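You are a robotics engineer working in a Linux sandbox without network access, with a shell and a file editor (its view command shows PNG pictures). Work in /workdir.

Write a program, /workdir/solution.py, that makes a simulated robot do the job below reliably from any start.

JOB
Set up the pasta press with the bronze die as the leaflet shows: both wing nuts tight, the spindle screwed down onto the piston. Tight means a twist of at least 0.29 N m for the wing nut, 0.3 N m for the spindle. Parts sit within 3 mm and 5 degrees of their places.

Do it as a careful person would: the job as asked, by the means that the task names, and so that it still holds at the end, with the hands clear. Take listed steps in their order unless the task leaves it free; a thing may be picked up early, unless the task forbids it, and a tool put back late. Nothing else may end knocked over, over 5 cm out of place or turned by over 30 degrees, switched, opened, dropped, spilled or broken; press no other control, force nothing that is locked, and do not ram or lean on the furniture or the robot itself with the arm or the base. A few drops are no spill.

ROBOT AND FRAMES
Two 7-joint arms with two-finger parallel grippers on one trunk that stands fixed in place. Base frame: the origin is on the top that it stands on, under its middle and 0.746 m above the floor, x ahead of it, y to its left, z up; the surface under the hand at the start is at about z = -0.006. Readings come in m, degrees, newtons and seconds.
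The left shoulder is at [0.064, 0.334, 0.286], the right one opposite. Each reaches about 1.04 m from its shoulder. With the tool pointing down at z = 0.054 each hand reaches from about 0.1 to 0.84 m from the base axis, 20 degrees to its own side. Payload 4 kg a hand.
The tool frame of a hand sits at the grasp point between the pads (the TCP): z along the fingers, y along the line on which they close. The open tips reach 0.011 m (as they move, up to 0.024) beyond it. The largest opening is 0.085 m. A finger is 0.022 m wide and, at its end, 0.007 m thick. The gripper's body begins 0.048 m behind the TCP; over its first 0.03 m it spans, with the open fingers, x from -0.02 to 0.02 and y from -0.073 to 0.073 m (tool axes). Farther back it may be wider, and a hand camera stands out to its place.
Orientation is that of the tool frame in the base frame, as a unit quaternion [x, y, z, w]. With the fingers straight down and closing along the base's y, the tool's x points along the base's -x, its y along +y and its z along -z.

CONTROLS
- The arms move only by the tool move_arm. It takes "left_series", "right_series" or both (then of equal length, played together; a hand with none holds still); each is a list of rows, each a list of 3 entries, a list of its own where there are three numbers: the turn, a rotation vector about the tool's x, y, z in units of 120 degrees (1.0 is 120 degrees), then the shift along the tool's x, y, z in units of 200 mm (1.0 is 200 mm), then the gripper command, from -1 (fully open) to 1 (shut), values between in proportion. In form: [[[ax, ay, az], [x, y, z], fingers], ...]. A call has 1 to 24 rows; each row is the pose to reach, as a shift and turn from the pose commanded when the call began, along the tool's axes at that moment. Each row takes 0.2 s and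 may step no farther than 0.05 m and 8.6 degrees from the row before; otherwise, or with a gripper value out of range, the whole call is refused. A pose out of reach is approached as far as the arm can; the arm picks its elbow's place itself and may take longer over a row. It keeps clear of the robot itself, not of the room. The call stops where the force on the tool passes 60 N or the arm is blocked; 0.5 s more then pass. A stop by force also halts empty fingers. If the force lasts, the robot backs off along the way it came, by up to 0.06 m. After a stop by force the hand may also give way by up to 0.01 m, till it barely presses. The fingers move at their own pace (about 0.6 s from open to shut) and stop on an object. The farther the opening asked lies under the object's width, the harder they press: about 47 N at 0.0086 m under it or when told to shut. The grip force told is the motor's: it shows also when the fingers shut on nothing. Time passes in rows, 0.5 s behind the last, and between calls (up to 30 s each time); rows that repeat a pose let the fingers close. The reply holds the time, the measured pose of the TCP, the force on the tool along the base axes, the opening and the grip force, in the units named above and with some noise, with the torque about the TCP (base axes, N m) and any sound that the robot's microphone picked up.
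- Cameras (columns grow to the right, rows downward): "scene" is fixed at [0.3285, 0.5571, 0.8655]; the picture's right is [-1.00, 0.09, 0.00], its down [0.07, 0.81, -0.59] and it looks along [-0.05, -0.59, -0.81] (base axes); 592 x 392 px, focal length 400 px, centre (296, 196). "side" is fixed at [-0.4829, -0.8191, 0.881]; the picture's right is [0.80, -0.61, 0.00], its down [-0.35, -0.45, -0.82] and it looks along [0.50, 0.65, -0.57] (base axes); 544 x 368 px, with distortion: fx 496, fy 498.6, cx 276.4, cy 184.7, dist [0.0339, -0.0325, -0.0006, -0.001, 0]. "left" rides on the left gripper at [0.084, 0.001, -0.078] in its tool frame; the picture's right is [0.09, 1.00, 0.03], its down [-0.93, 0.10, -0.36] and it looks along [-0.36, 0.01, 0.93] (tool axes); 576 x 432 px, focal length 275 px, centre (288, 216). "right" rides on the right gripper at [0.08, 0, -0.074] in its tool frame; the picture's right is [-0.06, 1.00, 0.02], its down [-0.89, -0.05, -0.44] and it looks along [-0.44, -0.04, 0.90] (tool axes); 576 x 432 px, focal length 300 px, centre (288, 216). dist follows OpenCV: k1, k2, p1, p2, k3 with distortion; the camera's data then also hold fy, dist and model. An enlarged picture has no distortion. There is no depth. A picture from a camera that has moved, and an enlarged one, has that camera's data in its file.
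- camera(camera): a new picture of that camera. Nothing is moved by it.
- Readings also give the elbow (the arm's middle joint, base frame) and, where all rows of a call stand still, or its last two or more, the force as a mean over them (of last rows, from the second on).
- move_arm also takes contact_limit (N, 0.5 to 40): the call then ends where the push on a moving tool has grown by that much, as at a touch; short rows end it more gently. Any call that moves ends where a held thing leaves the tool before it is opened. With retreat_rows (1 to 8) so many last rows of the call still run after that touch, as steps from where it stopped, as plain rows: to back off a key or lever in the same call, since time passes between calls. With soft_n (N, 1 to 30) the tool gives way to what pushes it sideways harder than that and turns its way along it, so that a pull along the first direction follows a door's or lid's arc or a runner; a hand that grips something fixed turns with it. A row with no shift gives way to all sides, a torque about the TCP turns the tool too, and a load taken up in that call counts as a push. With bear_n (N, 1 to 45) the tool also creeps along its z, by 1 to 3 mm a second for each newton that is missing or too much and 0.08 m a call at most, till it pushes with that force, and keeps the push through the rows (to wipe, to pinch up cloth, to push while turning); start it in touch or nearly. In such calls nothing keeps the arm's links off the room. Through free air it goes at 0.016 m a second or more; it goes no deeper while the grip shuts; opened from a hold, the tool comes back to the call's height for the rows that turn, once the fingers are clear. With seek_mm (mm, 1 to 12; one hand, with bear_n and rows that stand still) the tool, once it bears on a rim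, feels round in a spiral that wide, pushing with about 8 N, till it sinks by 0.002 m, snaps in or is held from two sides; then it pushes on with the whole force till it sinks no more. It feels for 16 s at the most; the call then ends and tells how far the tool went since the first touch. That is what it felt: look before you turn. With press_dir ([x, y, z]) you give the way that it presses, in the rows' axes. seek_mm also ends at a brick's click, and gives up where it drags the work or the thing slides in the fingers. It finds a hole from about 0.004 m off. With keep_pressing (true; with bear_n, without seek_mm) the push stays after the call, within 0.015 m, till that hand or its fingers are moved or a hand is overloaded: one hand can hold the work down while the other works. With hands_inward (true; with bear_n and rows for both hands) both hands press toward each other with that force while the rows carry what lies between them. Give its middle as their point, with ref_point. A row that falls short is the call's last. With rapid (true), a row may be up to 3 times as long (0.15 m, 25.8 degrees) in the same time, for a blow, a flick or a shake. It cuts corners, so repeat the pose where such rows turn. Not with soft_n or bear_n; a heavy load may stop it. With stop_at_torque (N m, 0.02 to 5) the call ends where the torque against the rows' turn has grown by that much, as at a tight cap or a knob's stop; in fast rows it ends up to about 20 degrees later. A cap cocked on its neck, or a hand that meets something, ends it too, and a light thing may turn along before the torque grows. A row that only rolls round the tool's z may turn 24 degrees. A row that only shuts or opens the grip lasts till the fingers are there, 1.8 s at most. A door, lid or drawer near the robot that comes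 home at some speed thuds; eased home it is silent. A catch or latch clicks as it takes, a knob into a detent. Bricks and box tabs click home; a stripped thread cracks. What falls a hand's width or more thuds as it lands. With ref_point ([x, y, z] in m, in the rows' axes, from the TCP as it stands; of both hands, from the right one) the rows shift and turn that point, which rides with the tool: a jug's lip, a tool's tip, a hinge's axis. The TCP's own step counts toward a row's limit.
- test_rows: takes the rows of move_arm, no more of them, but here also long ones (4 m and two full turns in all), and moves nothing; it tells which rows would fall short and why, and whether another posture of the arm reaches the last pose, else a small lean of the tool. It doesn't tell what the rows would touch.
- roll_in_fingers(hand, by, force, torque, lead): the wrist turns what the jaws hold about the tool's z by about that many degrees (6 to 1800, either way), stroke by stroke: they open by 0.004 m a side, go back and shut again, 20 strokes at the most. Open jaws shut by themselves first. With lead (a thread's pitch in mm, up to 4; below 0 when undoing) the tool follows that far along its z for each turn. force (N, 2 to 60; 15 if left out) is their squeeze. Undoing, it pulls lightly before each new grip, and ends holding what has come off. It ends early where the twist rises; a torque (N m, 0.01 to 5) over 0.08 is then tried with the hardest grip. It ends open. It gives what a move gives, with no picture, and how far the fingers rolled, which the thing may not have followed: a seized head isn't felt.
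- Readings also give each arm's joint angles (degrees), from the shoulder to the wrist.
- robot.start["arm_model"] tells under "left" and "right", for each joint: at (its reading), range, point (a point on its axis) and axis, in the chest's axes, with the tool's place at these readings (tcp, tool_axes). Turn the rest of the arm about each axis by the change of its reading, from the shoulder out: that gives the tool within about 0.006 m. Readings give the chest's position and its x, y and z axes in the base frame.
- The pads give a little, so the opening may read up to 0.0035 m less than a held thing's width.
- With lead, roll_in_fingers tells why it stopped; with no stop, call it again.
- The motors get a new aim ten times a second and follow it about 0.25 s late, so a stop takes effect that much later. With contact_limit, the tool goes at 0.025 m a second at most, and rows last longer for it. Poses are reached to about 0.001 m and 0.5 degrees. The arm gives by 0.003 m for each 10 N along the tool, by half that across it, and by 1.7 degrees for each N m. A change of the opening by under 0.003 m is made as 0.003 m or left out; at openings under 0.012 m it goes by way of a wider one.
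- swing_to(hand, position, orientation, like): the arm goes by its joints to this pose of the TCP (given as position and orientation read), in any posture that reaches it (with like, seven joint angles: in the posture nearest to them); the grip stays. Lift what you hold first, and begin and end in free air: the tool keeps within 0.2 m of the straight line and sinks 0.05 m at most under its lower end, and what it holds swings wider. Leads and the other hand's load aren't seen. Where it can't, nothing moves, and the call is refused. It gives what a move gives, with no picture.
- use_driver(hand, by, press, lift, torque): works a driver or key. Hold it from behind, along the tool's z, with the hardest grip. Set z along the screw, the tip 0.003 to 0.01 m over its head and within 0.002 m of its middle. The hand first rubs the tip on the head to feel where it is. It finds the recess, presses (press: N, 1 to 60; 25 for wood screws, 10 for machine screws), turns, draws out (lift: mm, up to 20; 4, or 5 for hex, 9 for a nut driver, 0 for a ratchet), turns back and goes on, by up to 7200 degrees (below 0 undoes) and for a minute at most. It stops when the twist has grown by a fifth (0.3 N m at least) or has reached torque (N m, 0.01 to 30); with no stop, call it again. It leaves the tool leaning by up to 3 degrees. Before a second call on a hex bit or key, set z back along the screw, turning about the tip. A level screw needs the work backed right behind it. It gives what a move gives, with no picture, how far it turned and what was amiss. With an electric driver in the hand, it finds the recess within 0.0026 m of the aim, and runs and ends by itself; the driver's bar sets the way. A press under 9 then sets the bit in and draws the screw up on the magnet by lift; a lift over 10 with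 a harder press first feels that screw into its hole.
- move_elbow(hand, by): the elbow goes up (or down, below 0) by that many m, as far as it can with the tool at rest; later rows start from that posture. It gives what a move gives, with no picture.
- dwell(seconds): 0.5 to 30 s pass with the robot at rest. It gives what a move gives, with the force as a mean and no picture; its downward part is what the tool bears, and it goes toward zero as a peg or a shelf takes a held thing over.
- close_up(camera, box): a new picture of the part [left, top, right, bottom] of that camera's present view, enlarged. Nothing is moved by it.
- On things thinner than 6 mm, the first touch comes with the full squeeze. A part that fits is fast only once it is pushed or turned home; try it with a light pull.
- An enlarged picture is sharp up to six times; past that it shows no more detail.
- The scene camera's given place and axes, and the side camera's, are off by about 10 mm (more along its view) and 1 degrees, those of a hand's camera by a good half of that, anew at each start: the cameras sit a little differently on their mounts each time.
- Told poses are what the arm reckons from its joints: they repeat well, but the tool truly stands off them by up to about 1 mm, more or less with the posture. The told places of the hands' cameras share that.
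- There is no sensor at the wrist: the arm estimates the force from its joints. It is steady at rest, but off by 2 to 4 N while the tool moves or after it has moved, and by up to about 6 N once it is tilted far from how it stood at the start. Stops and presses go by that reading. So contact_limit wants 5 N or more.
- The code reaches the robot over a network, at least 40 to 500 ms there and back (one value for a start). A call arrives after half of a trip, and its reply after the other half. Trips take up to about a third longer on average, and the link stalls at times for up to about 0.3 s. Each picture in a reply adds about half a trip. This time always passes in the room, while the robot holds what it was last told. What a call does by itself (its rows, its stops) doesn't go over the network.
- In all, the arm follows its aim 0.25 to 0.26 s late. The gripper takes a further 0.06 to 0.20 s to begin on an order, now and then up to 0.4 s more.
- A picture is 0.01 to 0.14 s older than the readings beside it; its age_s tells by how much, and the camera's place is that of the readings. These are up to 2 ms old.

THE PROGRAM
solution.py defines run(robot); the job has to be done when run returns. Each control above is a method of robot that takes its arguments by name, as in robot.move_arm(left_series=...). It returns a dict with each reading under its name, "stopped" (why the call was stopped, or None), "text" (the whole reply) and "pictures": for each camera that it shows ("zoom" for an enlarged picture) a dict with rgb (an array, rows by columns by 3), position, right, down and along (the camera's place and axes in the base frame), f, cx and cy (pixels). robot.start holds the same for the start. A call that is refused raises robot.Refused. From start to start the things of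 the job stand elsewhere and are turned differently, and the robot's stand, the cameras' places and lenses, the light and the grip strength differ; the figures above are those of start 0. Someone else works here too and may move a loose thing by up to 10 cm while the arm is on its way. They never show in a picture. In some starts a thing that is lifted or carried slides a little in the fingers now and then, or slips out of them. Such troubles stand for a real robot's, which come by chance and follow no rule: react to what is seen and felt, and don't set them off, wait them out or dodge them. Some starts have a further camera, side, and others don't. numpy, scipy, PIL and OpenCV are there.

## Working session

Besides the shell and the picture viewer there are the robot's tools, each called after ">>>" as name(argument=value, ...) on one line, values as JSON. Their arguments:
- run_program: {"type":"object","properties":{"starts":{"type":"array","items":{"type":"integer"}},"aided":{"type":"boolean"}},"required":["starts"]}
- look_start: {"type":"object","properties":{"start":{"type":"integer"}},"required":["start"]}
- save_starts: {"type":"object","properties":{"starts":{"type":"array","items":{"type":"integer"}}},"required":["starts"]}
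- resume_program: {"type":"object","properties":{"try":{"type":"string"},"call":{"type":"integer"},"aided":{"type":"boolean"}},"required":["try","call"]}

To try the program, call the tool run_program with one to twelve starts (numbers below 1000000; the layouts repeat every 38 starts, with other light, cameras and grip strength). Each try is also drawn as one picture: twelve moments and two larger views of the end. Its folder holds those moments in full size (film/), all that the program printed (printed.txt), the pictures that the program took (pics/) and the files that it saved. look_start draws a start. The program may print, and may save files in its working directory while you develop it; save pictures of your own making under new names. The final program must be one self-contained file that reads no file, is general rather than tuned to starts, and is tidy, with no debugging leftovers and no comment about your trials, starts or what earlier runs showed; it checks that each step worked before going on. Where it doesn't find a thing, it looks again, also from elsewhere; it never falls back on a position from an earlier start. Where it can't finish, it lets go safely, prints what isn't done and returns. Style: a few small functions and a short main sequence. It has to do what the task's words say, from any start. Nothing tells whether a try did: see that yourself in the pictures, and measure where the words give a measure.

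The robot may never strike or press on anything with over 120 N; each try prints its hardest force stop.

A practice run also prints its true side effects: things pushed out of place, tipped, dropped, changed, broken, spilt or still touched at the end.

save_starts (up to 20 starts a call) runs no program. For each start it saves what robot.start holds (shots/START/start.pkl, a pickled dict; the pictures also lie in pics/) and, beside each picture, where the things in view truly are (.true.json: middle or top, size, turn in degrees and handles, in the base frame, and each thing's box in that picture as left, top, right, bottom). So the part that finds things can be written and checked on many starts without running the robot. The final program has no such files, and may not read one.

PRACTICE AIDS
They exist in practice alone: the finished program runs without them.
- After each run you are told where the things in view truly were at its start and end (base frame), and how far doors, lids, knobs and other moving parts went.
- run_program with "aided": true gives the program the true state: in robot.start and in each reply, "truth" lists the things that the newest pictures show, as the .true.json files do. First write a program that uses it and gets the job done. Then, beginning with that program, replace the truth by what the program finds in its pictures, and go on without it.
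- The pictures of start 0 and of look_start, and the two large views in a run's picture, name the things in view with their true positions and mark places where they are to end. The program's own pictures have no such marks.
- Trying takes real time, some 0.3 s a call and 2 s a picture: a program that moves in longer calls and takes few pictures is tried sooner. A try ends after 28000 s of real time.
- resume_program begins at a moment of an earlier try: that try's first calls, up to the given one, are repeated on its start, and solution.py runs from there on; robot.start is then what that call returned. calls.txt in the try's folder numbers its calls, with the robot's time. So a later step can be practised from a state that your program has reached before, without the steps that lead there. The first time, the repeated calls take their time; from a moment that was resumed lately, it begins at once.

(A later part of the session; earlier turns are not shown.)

```bash
cd /workdir && wc -l src/* && diff -r /tmp/src_bak_067 src
```

```text
   85 src/a_head.py
  185 src/b_shapes.py
  227 src/c_vision.py
  214 src/d_arm.py
   87 src/dev.py
  271 src/e_bench.py
  301 src/f_handling.py
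  248 src/g_job.py
   18 src/x_exp.py
   32 src/x_jump.py
    8 src/x_nod.py
    5 src/x_res.py
    3 src/x_state.py
   18 src/x_topple.py
    6 src/x_wing.py
 1708 total
diff -r /tmp/src_bak_067/b_shapes.py src/b_shapes.py
156a157,159
>     def radius(self):
>         return norm(self.points() - self.middle(), axis=1).max()
> 
diff -r /tmp/src_bak_067/d_arm.py src/d_arm.py
7c7
< TOUCH = 8
---
> TOUCH, TORQUE_NOISE = 8, 0.2
102c102
<         return reach > 0.15 and abs(roll) < 160 and in_range and all(self.walls.distance(self.shoulder + elbows) > 0.09)
---
>         return reach > 0.2 and abs(roll) < 160 and in_range and all(self.walls.distance(self.shoulder + elbows) > 0.09)
182,183c182,184
<     def twist(self, angle, step, pivot=shift(), **options):
<         """Turns the hand clockwise, a step in each row, about the z axis of a pivot in the tool frame."""
---
>     def twist(self, angle, step, torque=5, pivot=shift(), **options):
>         """Turns the hand clockwise, a step in each row, about a pivot in the tool frame; tells whether it met that torque."""
>         start, unloaded = self.aim @ pivot, self.reading("torque")[2] + TORQUE_NOISE
185c186,190
<         return self.run([self.aim @ pivot @ turn("z", a) @ inv(pivot) for a in angles], **options)
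---
>         for batch in np.array_split(angles, len(angles) // 22 + 1):
>             lacking = float(np.clip(unloaded + torque - self.reading("torque")[2], TORQUE_NOISE, torque))
>             if reason := self.run([start @ turn("z", a) @ inv(pivot) for a in batch], stop_at_torque=lacking, **options):
>                 return "torque" in reason
>         return False
207c212
<         return self.look(thing.middle(), 2.7 * norm(thing.points() - thing.middle(), axis=1).max() + 0.03)
---
>         return self.look(thing.middle(), 2.7 * thing.radius() + 0.03)
diff -r /tmp/src_bak_067/f_handling.py src/f_handling.py
214,218c214,218
<     worth = np.minimum(room, 0.12) - 0.2 * strain
<     for _ in range(5):
<         spot = spots[worth.argmax()]
<         worth[norm(spots - spot, axis=1) < 0.1] = -1
<         yield spot
---
>     worth, chosen = np.minimum(room, 0.12) - 0.2 * strain, []
>     for k in np.argsort(-worth):
>         if room[k] > thing.radius() and all(norm(spots[k] - spot) > 0.1 for spot in chosen):
>             chosen.append(spots[k])
>     return chosen[:5]
diff -r /tmp/src_bak_067/g_job.py src/g_job.py
65c65
<         arm.twist(MOST_ROLL - arm.roll(arm.pose), 8, arm.load.pose @ turn("x", 180), bear_n=9, stop_at_torque=SNUG)
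---
>         arm.twist(MOST_ROLL - arm.roll(arm.pose), 8, SNUG, arm.load.pose @ turn("x", 180), bear_n=9)
156,157c156
<         stopped = arm.twist(min(angle, MOST_ROLL - roll), step, bear_n=5, stop_at_torque=torque)
<         reached = "torque" in str(stopped) and "torque" in str(arm.twist(15, 1, stop_at_torque=torque))
---
>         reached = arm.twist(min(angle, MOST_ROLL - roll), step, torque, bear_n=5) and arm.twist(15, 1, torque)
```

```bash
cd /workdir && cat src/e_bench.py
```

```text
# ---------------------------------------------------------------- the bench

HALF_ROUND, ALL_ROUND = range(0, 180, 4), range(0, 360, 6)

# The area before the robot in which the stand is sought, and the sways and nods of the hands in the search.
SEARCH_MIDDLE, SEARCH_REACH = shift(0.3, -0.05, -0.006), (0.25, 0.45)
GLANCES = [(0, 17), (0, 34), (20, 10), (-20, 10), (0, 0)]

# The distances, yaws and pitches from which each camera looks at the stand.
STAND_VIEWS = [(0.45, 0, 20), (0.32, 0, 30), (0.34, 20, -20), (0.27, 60, 0),
               (0.34, 135, -20), (0.3, 150, 20), (0.27, 195, 0), (0.27, 260, 0)]

# The tilts at which a thing may rest, each with the turns that are worth trying.
FACES = {
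    "stand": {0: HALF_ROUND},
    "leaflet": {0: range(-24, 25, 2)},
    "block": {0: HALF_ROUND},
    "barrel": {0: [0]},
    "yoke": {0: HALF_ROUND},
    "bronze die": {0: [0]},
    "spindle": {0: HALF_ROUND, 86: ALL_ROUND},
    "piston": {0: [0]},
    "steel die": {0: [0]},
    "wing nut": {0: HALF_ROUND},
}

# The further tilts at which it may come to rest after a fall.
FALLEN = {"barrel": [92], "yoke": [90, 112], "wing nut": [90], "spindle": [180]}

# The level of the flat top on which another thing may lie.
TOPS = {"block": 34, "stand": 56, "barrel": 76, "yoke": 12}


def is_lying(thing):
    return 45 < tilt(thing.pose) < 135


def resting_tilts(thing):
    return [*FACES[thing.name], *FALLEN.get(thing.name, [])]


def resting(thing, angle):
    """The pose of a thing that lies on the ground at that tilt."""
    points = thing.at(turn("x", angle)).points()
    return shift(y=-points[:, 1].mean(), z=-points[:, 2].min()) @ turn("x", angle) if angle else shift()


def faces(thing, fallen=False):
    """The poses in which a thing may rest, with their turns."""
    more = itertools.product(FALLEN.get(thing.name, []) if fallen else [], np.reshape(ALL_ROUND, (6, -1)))
    return [(resting(thing, angle), yaws) for angle, yaws in [*FACES[thing.name].items(), *more]]


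def find_sized(plan_view, name, sizes, others=()):
    """The best find of a thing whose size is not known."""
    things = [Thing(name, size=size) for size in sizes]
    return max((plan_view.find(thing, faces(thing), others) for thing in things), key=lambda find: find[0])[1]


def lack_of_room(bodies, obstacles, passage, descent):
    """How much room the bodies lack, summed over a passage; endless if they would touch something."""
    total = 0.0
    for count, pose in enumerate(passage + descent):
        room = min(gap(body.at(pose @ body.pose), obstacles) for body in bodies)
        if room < 0.5 * MM:
            return np.inf
        total += max(0.02 - room, 0) if count < len(passage) else 0
    return total


class Bench:
    """The two arms, and what they have seen of the things on the table.

    next_arms may make the next grasp: both, unless one of them has just failed to get through.
    """

    def __init__(self, robot):
        self.arms = self.next_arms = left, right = [Arm(robot, "left"), Arm(robot, "right")]
        left.partner, right.partner = right, left
        self.stand = Thing("stand")
        self.fixed, self.built, self.loose, self.last_sought = [], [], [], None

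    @property
    def table(self):
        """The frame of the table and the room: the stand is bolted square to them."""
        return self.stand.pose @ turn("z", -90)

    def others(self, thing=None):
        return [other for other in self.fixed + self.built + self.loose if other is not thing]

    def arms_for(self, point):
        """Both arms, first the one that reaches the point with more ease."""
        return sorted(self.arms, key=lambda arm: abs(norm((point - arm.shoulder)[:2]) - 0.35))

    def obstacles(self, thing=None):
        return [*(Thing(name, self.table) for name in ("table", "walls", "flour bags")), Thing("trunk"), *self.others(thing)]

    def park(self, arm):
        if arm.walls and apart(arm.pose, arm.rest) > 0.02:
            self.fly(arm, arm.rest)
            arm.swing(arm.rest)

    def clear_ways(self, arm, goal, bodies):
        """The ways to a goal that have ample room, lowest first; then the tighter ones."""
        obstacles, tight = [*self.obstacles(), arm.partner.hand], []
        for rise, passage, descent in arm.ways(goal):
            risk = lack_of_room(bodies, obstacles, passage, descent) if all(map(arm.reaches, passage[2:-2])) else np.inf
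            if risk == 0:
                yield rise, passage + descent
            elif risk < np.inf:
                tight.append((risk, rise, passage + descent))
        yield from (way[1:] for way in sorted(tight, key=lambda way: way[0]))

    def fly(self, arm, goal, opening=FULLY_OPEN):
        """Takes the hand to the goal; empty fingers go to that opening once they are up."""
        bodies = [hand_shape(arm.opening), arm.load] if arm.load else [hand_shape(opening)]
        for rise, onward in self.clear_ways(arm, goal, bodies):
            if arm.can_follow(rise + onward):
                if arm.load or arm.grip == opening:
                    return arm.go(rise + onward)
                arm.go(rise)
                arm.set_grip(opening)
                return arm.go(onward)
        self.unwind(arm)
        raise Trouble(f"the {arm.side} arm finds no clear way")

    def unwind(self, arm):
        """Lifts the hand into free air, and from there brings the arm back into its usual posture."""
        arm.run(line(arm.pose, shift(z=HIGH - arm.pose[2, 3]) @ arm.pose), contact_limit=20)
        if arm.pose[2, 3] > HIGH - 0.1:
            arm.swing(arm.rest)

    def travel(self, arm, goal, opening=FULLY_OPEN):
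        self.park(arm.partner)
        self.fly(arm, goal, opening)

    def can_follow(self, arm, *stops):
        self.park(arm.partner)
        return arm.can_follow(arm.arc(arm.pose, *stops))

    def view(self, arms, target, distance, yaw, pitch, width=None):
        """A picture of the target, from as near to the wished direction as one of the arms can get."""
        changes = sorted(itertools.product(range(-180, 180, 20), range(-30, 31, 10)), key=norm)
        for arm, (more_yaw, more_pitch) in itertools.product(arms, changes):
            pose = arm.viewpoint(target, distance, yaw + more_yaw, pitch + more_pitch)
            if arm.reaches(pose) and gap(arm.hand.at(pose), self.obstacles()) > 0.03 and self.can_follow(arm, pose):
                self.travel(arm, pose)
                return arm.look(target, width)
        raise Trouble("there is no way to look")

    def spot_stand(self):
        """Finds the stand roughly; till then the walls are not known, so the arms stay where they are."""
        pictures = []
        for sway, nod in GLANCES:
            pictures += [arm.glance(sway, nod) for arm in self.arms]
            guess = find_sized(Map(pictures, SEARCH_MIDDLE, SEARCH_REACH, 0.003), "stand", np.arange(0.94, 1.07, 0.03))
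            for arm in self.arms:
                seen = guess.at(guess.pose)
                if fit(seen, [p for p in pictures if p.arm is arm], [0.02, 0.02, 0, 0, 0, 5, 0.03], 0.018) > SURE:
                    self.stand, self.fixed = seen, [seen]
                    return
        raise Trouble("the stand was not found")

    def calibrate(self):
        """Measures the stand, which also gives the parts' size, and calibrates both cameras on it."""
        for arm, size_freedom in zip(self.arms, (0.03, 0)):
            pictures = [self.view([arm], self.stand.spot(z=85)[:3, 3], *view, 0.26) for view in STAND_VIEWS]
            seen = self.stand.at(self.stand.pose)
            for slack in (0.018, 0.008, 0.004):
                agreement = fit(seen, pictures, [0.02, 0.02, 0.01, 0, 0, 5, size_freedom] + [0.005] * 3 + [0.6] * 3, slack)
            if agreement < SURE:
                raise Trouble("the stand was not measured")
            if size_freedom:
                self.stand.pose, self.stand.size = seen.pose, seen.size
            correction = shift(*(self.stand.pose - seen.pose)[:3, 3])
            arm.offset, arm.last_aim = correction @ arm.offset, correction @ arm.last_aim

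    def survey(self):
        """A map of the whole table."""
        middle = self.stand.pose[:3, 3]
        pictures = [self.view([arm], middle + [x, y * arm.sign, 0], 0.48, yaw, pitch) for arm in self.arms[::-1]
                    for x, y, yaw, pitch in [(-0.12, 0.1, 0, 25), (0.1, 0.1, 0, 10), (0.12, 0.33, 30, 15), (-0.08, 0.33, 40, 30)]]
        return Map(pictures, self.table, (0.36, 0.6), 0.002)

    def take_stock(self):
        """Finds the leaflet, which leans behind the stand, and then the things round it."""
        table = self.survey()
        foreground = Thing("foreground", self.table, solids=[box(400, 900, 0, 1, at=(-290, 0, 0))])
        self.fixed = [self.stand, find_sized(table, "leaflet", np.arange(0.93, 1.18, 0.03), [foreground])]
        for name in ("block", "barrel", "yoke", "bronze die", "spindle", "piston", "steel die"):
            thing = Thing(name, size=self.stand.size)
            self.loose.append(table.find(thing, faces(thing), self.others())[1])

    def named(self, name):
        return [thing for thing in self.loose if thing.name == name]

    def close_views(self, point, reach):
        """A map of the table round a point."""
        middle = np.r_[point[:2], self.stand.pose[2, 3]]
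        pictures = [self.view(self.arms_for(point), middle + [0, 0, 0.02], 0.35, yaw, pitch, 2.7 * reach)
                    for yaw, pitch in [(10, 30), (150, 10)]]
        return Map(pictures, shift(*middle), (reach, reach), reach / 110)

    def refit(self, thing, pictures, lean, slack=0.005, rise=0.003, spins=SMALL_SPINS):
        """Tells whether a thing is about where it should be; if so, notes its exact pose."""
        pivot, freedom = shift(*thing.middle()), [0.004, 0.004, rise, lean, lean, 6]
        if is_lying(thing):
            heading = np.degrees(np.arctan2(thing.pose[0, 2], -thing.pose[1, 2]))
            slope = lean + 0.7 if len(pictures) > 1 else 0
            pivot, freedom = pivot @ turn("zx", heading, 90), [0.004, rise, 0.004, slope, 6, 4]
        return recognise(thing, pictures, freedom, slack, pivot, self.others(thing), spins)

    def refit_along(self, thing, pictures, rises):
        """Tells whether a thing is where it should be, if perhaps higher or lower; if so, notes its exact pose."""
        start, sightings = thing.pose, [(0, thing.pose)]
        for rise in rises:
            thing.pose = shift(z=rise) @ start
            sightings.append((self.refit(thing, pictures, 3), thing.pose))
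        agreement, thing.pose = max(sightings, key=lambda sighting: sighting[0])
        return agreement > 0

    def guesses(self, near, thing, supports):
        """The best find in a map for each way in which a thing may lie on the table or on one of the supports."""
        for face, yaws in faces(thing, fallen=True):
            yield near.find(thing, [(face, yaws)], self.others(thing))
            for support in supports:
                top = support.spot(z=TOPS[support.name])[2, 3]
                higher = [other for other in self.others(thing) if other.pose[2, 3] > top - 3 * MM]
                yield near.find(thing, [(shift(z=top - near.floor) @ face, yaws)], higher, support)

    def find_in(self, near, thing, supports=()):
        """Seeks a thing in a map from close by; if it is there, notes its pose."""
        finds = self.guesses(near, thing, [*self.named("block"), *supports])
        best = 0, thing.pose
        for score, found in sorted(finds, key=lambda find: -find[0]):
            if score > max(best[0], 0.15):
                thing.pose = found.pose
                agreement = (self.refit(thing, near.pictures, 0, 0.003, 0.001)
                             or 0.8 * self.refit(thing, [near.pictures[-1].arm.sight(thing)], 0, 0.003, 0.001))
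                best = max(best, (score * agreement ** 2, thing.pose), key=lambda sighting: sighting[0])
        thing.pose = best[1]
        return best[0] > 0

    def locate(self, thing):
        """Finds a thing near where it was last seen, or else anywhere on the table, the block or the press."""
        near = self.close_views(thing.middle(), 0.17)
        if self.find_in(near, thing) or self.refit(thing, near.pictures, 3):
            return
        table, ruled_out = self.survey(), []
        for _ in range(4):
            _, guess = table.find(thing, faces(thing, fallen=True), self.others(thing) + ruled_out)
            if self.find_in(self.close_views(guess.middle(), 0.12), thing):
                return
            ruled_out.append(Thing("ruled out", shift(*guess.middle()), solids=[rod(80, 0, 1)]))
        if any(self.find_in(self.close_views(block.middle(), 0.14), thing) for block in self.named("block")):
            return
        near = self.close_views(self.stand.middle(), 0.15)
        supports = [part for part in [self.stand, *self.built] if part.name in TOPS]
        if not (self.find_in(near, thing, supports) or self.refit_along(thing, near.pictures, np.arange(-0.048, 0, 0.008))):
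            raise Trouble(f"the {thing.name} was not found")

    def find_nuts(self):
        block, = self.named("block")
        near = self.close_views(block.middle(), 0.12)
        for _ in BOTH:
            nut = Thing("wing nut", block.pose, block.size)
            if not self.find_in(near, nut):
                self.locate(nut)
            self.loose.append(nut)
```

```bash
cd /workdir && cat src/f_handling.py
```

```text
# ---------------------------------------------------------------- handling

ANY_WAY = range(0, 360, 15)

# Leans of the hand from a part's axis: all of them, and those at which the camera sees the part's top.
ANY_LEAN, LEANS_IN_SIGHT = range(-135, 136, 5), range(-25, 136, 5)


@dataclass
class Hold:
    """Where a part may be held, in millimetres.

    The tips go past the level by the bite. The hand takes any of the spins round the part, then twists and moves aside.
    """
    level: float
    bite: float
    width: float
    spins: tuple = (90, 270)
    twist: float = 0
    aside: float = 0


NUT_HUB, WING_TIPS, ONE_WING = Hold(7, 3, 17, (0, 180)), Hold(18, 7, 41), Hold(18, 4, 3.4, (0, 180), aside=-10)
SPINDLE_HUB, SHAFT = Hold(80, 9, 26, (0, 180)), [Hold(52, 6, 15), Hold(43, 2.5, 15)]
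BAR = [Hold(80, 4.5, 9, twist=90 * s, aside=25.5 * t) for t in BOTH for s in BOTH]
HOLDS = {
    "bronze die": [Hold(10, 4, 50, ANY_WAY)],
    "barrel": [Hold(66, 10, 56, ANY_WAY)],
    "piston": [Hold(29, 8, 14, ANY_WAY)],
    "yoke": [Hold(7, 4, 44, (0, 180)), Hold(22, 7, 30, ANY_WAY), Hold(25, 5, 30, ANY_WAY)],
    "wing nut": [WING_TIPS, NUT_HUB, ONE_WING],
    "spindle": [SPINDLE_HUB, *SHAFT],
}
TOPPLED_HOLDS = {
    "barrel": [Hold(45, 10, 54), *(Hold(38, -14, 76, ANY_WAY, 90 * s) for s in BOTH)],
    "yoke": [Hold(27, 6, 30), Hold(32, 6, 30), Hold(32, 4, 30, (70, 110, 250, 290))],
    "wing nut": [WING_TIPS, Hold(13, 4, 41), Hold(13, 2, 41)],
    "spindle": [*SHAFT, Hold(50, 3, 15, (78, 102, 258, 282)), *BAR],
}

# The hand stays within MOST_LEAN of straight down. A part set down at a slight tilt settles by itself.
MOST_LEAN, SLIGHT_TILT = 56, 22


def is_handy(pose):
    return tilt(pose) > 180 - MOST_LEAN


def release_opening(width):
    """On a wide part the fingertips toe in and keep hold like tongs, unless they are opened far."""
    return min(max(width + 0.008, 2 * width - 0.01), FULLY_OPEN)


@dataclass
class Grasp:
    """An arm's TCP in the frame of a part, and the part's width there."""
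    arm: Arm
    pose: np.ndarray
    width: float

    @property
    def opening(self):
        return self.width + 0.012

    def room(self, thing_pose, obstacles, opening):
        """The hand's clearance on a part at that pose, and on its way to it and up from it."""
        pose = thing_pose @ self.pose
        way = [p for back in (0.012, 0.045, 0.1) for p in (pose @ shift(z=-back), shift(z=back) @ pose)]
        if not (is_handy(pose) and all(map(self.arm.reaches, [pose, *way]))):
            return 0.0
        obstacles = [*obstacles, hand_shape(FULLY_OPEN).at(self.arm.partner.rest)]
        least = min(gap(hand_shape(width).at(pose), obstacles) for width in (self.width, opening))
        return 0.0 if least < 0.7 * MM else min(0.015, 8 * least, *(gap(hand_shape(opening).at(p), obstacles) for p in way))

    def merit(self, thing_pose, obstacles, opening):
        """More for room, easy reach and an upright hand; 0 where the grasp is not possible."""
        room, pose = self.room(thing_pose, obstacles, opening), thing_pose @ self.pose
        if room < 0.004:
            return 0.0
        _, reach, _, _, _, roll = self.arm.polar(pose)
        return room / 0.004 - abs(reach - 0.42) / 0.15 - abs(roll) / 400 + tilt(pose) / 10

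    def best_goal(self, goals, obstacles):
        """The goal at which this grasp has most merit, or None."""
        merits = [self.merit(goal, obstacles, release_opening(self.width)) for goal in goals]
        return goals[np.argmax(merits)] if any(merits) else None


def rolled(thing):
    """How far a lying thing has rolled about its own axis."""
    return np.degrees(np.arctan2(*thing.pose[2, :2])) if is_lying(thing) else 0


def grasps(arms, thing, hold, leans):
    level, bite, width, aside = np.array([hold.level, hold.bite, hold.width, hold.aside]) * MM * thing.size
    offset = turn("z", hold.twist) @ shift(aside, 0, bite - finger_reach(width))
    for lean, spin in itertools.product(leans, hold.spins):
        pose = shift(z=level) @ turn("zy", spin if aside else spin - rolled(thing), 180 + lean) @ offset
        square = abs(pose[2, 1] * pose[2, 2]) < 0.01
        if square and is_handy(thing.pose @ pose) and gap(hand_shape(width + 0.003).at(pose), [thing.at(shift())]) > 0.5 * MM:
            yield from (Grasp(arm, pose, width) for arm in arms)


def holds(bench, thing):
    if tilt(thing.pose) > 45:
        return TOPPLED_HOLDS[thing.name]
    among_pegs = thing.name == "wing nut" and thing.pose[2, 3] > bench.stand.pose[2, 3] + 0.02
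    return [WING_TIPS, ONE_WING] if among_pegs else HOLDS[thing.name]


def plan(bench, thing, goals, leans):
    """The thing, the best grasp that brings it to one of the goals, and that goal; or None."""
    obstacles = bench.obstacles(thing)
    for hold in holds(bench, thing):
        options = [(g.merit(thing.pose, obstacles, g.opening), g) for g in grasps(bench.next_arms, thing, hold, leans)]
        for merit, grasp in sorted(options, key=lambda option: -option[0]):
            if merit and (goal := grasp.best_goal(goals, obstacles)) is not None:
                stops = [shift(z=up) @ pose @ grasp.pose for pose in (thing.pose, goal) for up in (0.1, 0, 0.1)]
                if bench.can_follow(grasp.arm, *stops):
                    return thing, grasp, goal
    return None


def seize(thing, grasp):
    """Goes the last short way to a thing and shuts the fingers on it."""
    arm = grasp.arm
    arm.go(line(arm.pose, thing.pose @ grasp.pose, 0.004), contact_limit=TOUCH)
    arm.set_grip(grasp.width - 0.01)
    if abs(arm.opening - grasp.width) > 0.004:
        raise Trouble(f"the fingers missed the {thing.name}")
    arm.load = thing.at(inv(arm.pose) @ thing.pose)


def approach(bench, thing, grasp):
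    """Comes up to a thing, looking again at each stage; tells whether there is still room for the grasp."""
    def has_room(slack):
        if not bench.refit(thing, [arm.sight(thing)], 0, slack, 0.0005):
            raise Trouble(f"the {thing.name} is no longer where it was")
        return gap(arm.hand.at(thing.pose @ grasp.pose), bench.obstacles(thing)) > 0

    arm, bench.last_sought = grasp.arm, thing.name
    try:
        bench.travel(arm, thing.pose @ grasp.pose @ shift(z=-0.08), grasp.opening)
    except Trouble:
        bench.next_arms = [arm.partner]
        raise
    if not has_room(0.008):
        return False
    arm.go(line(arm.pose, thing.pose @ grasp.pose @ shift(z=-0.03), 0.015))
    return has_room(0.003)


def pick(bench, thing, grasp):
    seize(thing, grasp)
    bench.loose.remove(thing)
    lift(bench, grasp.arm)
    check_load(grasp.arm, 0.005)


def lift(bench, arm):
    """Raises the load a little: straight up if there is room, else away from what is near."""
    def room(way):
        return min(0.01, *(gap(body.at(way @ body.pose), bench.obstacles()) for body in (arm.hand, arm.carried)))

    way = max((shift(x, y, 0.04) for x, y in itertools.product((0, 0.01, -0.01), repeat=2)), key=room)
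    arm.go(line(arm.pose, way @ arm.pose, 0.012))


def check_load(arm, slack):
    """Notes how the load sits in the fingers; tells whether it was seen there."""
    thing = arm.carried
    lean = np.degrees(np.arctan2(*arm.load.pose[[0, 2], 2]))
    pivot = arm.pose @ shift(z=finger_reach(arm.opening) - 0.005) @ turn("y", lean)
    seen = recognise(thing, [arm.sight(thing)], [0.003, 0.001, 0.0015, 0.5, 3, 5], slack, pivot)
    arm.load.pose = inv(arm.pose) @ thing.pose
    return seen


def hover(bench, arm, goal):
    """Carries the load to a pose in the air; tells whether it was seen there."""
    bench.travel(arm, shift(z=0.02) @ goal @ inv(arm.load.pose))
    check_load(arm, 0.012)
    for _ in range(3):
        arm.go([goal @ inv(arm.load.pose)])
        seen = check_load(arm, 0.003)
        if tilt(inv(goal) @ arm.carried.pose) < 1.5:
            break
    return seen


def lower(arm, depth):
    """Sinks gently, or rises, till something holds the load back."""
    arm.run(line(arm.aim, shift(z=-depth) @ arm.aim, 1.3 * MM), contact_limit=TOUCH)


def withdraw(arm, distance=0.045):
    arm.set_grip(release_opening(arm.opening) if arm.load else arm.opening + 0.008)
    arm.load = None
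    arm.run(line(arm.pose, arm.pose @ shift(z=-distance), 0.012))


def let_go(arm):
    thing = arm.carried
    withdraw(arm)
    return thing


def free_spots(bench, thing):
    """The few places on the table that have the most room round them."""
    spots = np.array(list(itertools.product(np.arange(0.1, 0.5, 0.01), np.arange(-0.3, 0.3, 0.01), bench.stand.pose[2:3, 3])))
    _, *others = bench.obstacles(thing if is_lying(thing) else None)
    room = np.min([other.distance(spots + [0, 0, up]) - up / 2 for other in others for up in (0.005, 0.12)], axis=0)
    strain = np.max([abs(norm((spots - arm.shoulder)[:, :2], axis=1) - 0.42) for arm in bench.arms], axis=0)
    worth, chosen = np.minimum(room, 0.12) - 0.2 * strain, []
    for k in np.argsort(-worth):
        if room[k] > thing.radius() and all(norm(spots[k] - spot) > 0.1 for spot in chosen):
            chosen.append(spots[k])
    return chosen[:5]


def poses_on(spot, thing, angle):
    face = resting(thing, angle) @ turn("z", rolled(thing))
    return [shift(*spot) @ turn("z", spin) @ face for spin in ANY_WAY]


def put_down(bench, arm, goal):
    hover(bench, arm, shift(z=0.005) @ goal)
    lower(arm, 0.015)
    bench.loose.append(let_go(arm))
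    if tilt(goal) > 1:
        bench.locate(bench.loose[-1])


def set_aside(bench, arm):
    grasp = Grasp(arm, inv(arm.load.pose), arm.opening)
    for spot, angle in itertools.product(free_spots(bench, arm.load), resting_tilts(arm.load)):
        if (goal := grasp.best_goal(poses_on(spot, arm.load, angle), bench.obstacles())) is not None:
            return put_down(bench, arm, goal)
    raise Trouble(f"there is no place for the {arm.load.name}")


def recover(bench):
    """Frees both hands: what they still carry is put down on the table."""
    for arm in bench.arms:
        if arm.load and arm.opening > max(arm.grip + 0.004, MM):
            set_aside(bench, arm)
        elif arm.load:
            bench.loose.append(arm.carried)
            arm.load = None
        elif arm.grip < FULLY_OPEN:
            withdraw(arm)


def plan_standing(bench, thing, spot):
    """A move that leaves a thing upright on that spot, or None."""
    move = plan(bench, thing, poses_on(spot, thing, 0), LEANS_IN_SIGHT if thing.name == "spindle" else ANY_LEAN)
    if not move and thing.name in ("yoke", "wing nut"):
        move = plan(bench, thing, poses_on(spot, thing, SLIGHT_TILT), ANY_LEAN)
    return move


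def plan_lying(bench, thing, spot, angle):
    """A move that lays a toppled thing on that spot, if it can so that it may be stood up next; or None."""
    if tilt(thing.pose) > 135:
        goals = [pose @ turn("z", spin) for pose in poses_on(spot, thing, angle + SLIGHT_TILT) for spin in (0, 180)]
    else:
        goals = [pose for pose in poses_on(spot, thing, angle)[::3] if plan_standing(bench, thing.at(pose), spot)]
    return plan(bench, thing, goals, ANY_LEAN)


def stopovers(bench, thing):
    """Moves that bring a thing nearer to standing where it can be gripped from above."""
    spots = [spot for spot in free_spots(bench, thing) if plan(bench, thing.at(shift(*spot)), [shift(*spot)], [0])]
    yield from (plan_standing(bench, thing, spot) for spot in spots)
    if tilt(thing.pose) > 45:
        yield from (plan_lying(bench, thing, spot, angle) for spot in spots for angle in resting_tilts(thing) if 45 < angle < 135)


def first(moves):
    return next(filter(None, moves), None)


def take(bench, name, goals):
    """Picks up a part from straight above, if need be after moving it or a part next to it; gives the arm and the goal."""
    for _ in range(8):
        parts = bench.named(name)
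        near = [thing for thing in bench.loose if thing.name in HOLDS.keys() - {name} and gap(thing, parts) < 0.06]
        direct = first(plan(bench, thing, goals, [0]) for thing in parts)
        move = direct or first(move for thing in parts + near for move in stopovers(bench, thing))
        bench.next_arms = bench.arms
        if not move:
            break
        thing, grasp, goal = move
        if approach(bench, thing, grasp):
            pick(bench, thing, grasp)
            if direct:
                return grasp.arm, goal
            put_down(bench, grasp.arm, goal)
    raise Trouble(f"the {name} cannot be gripped")
```

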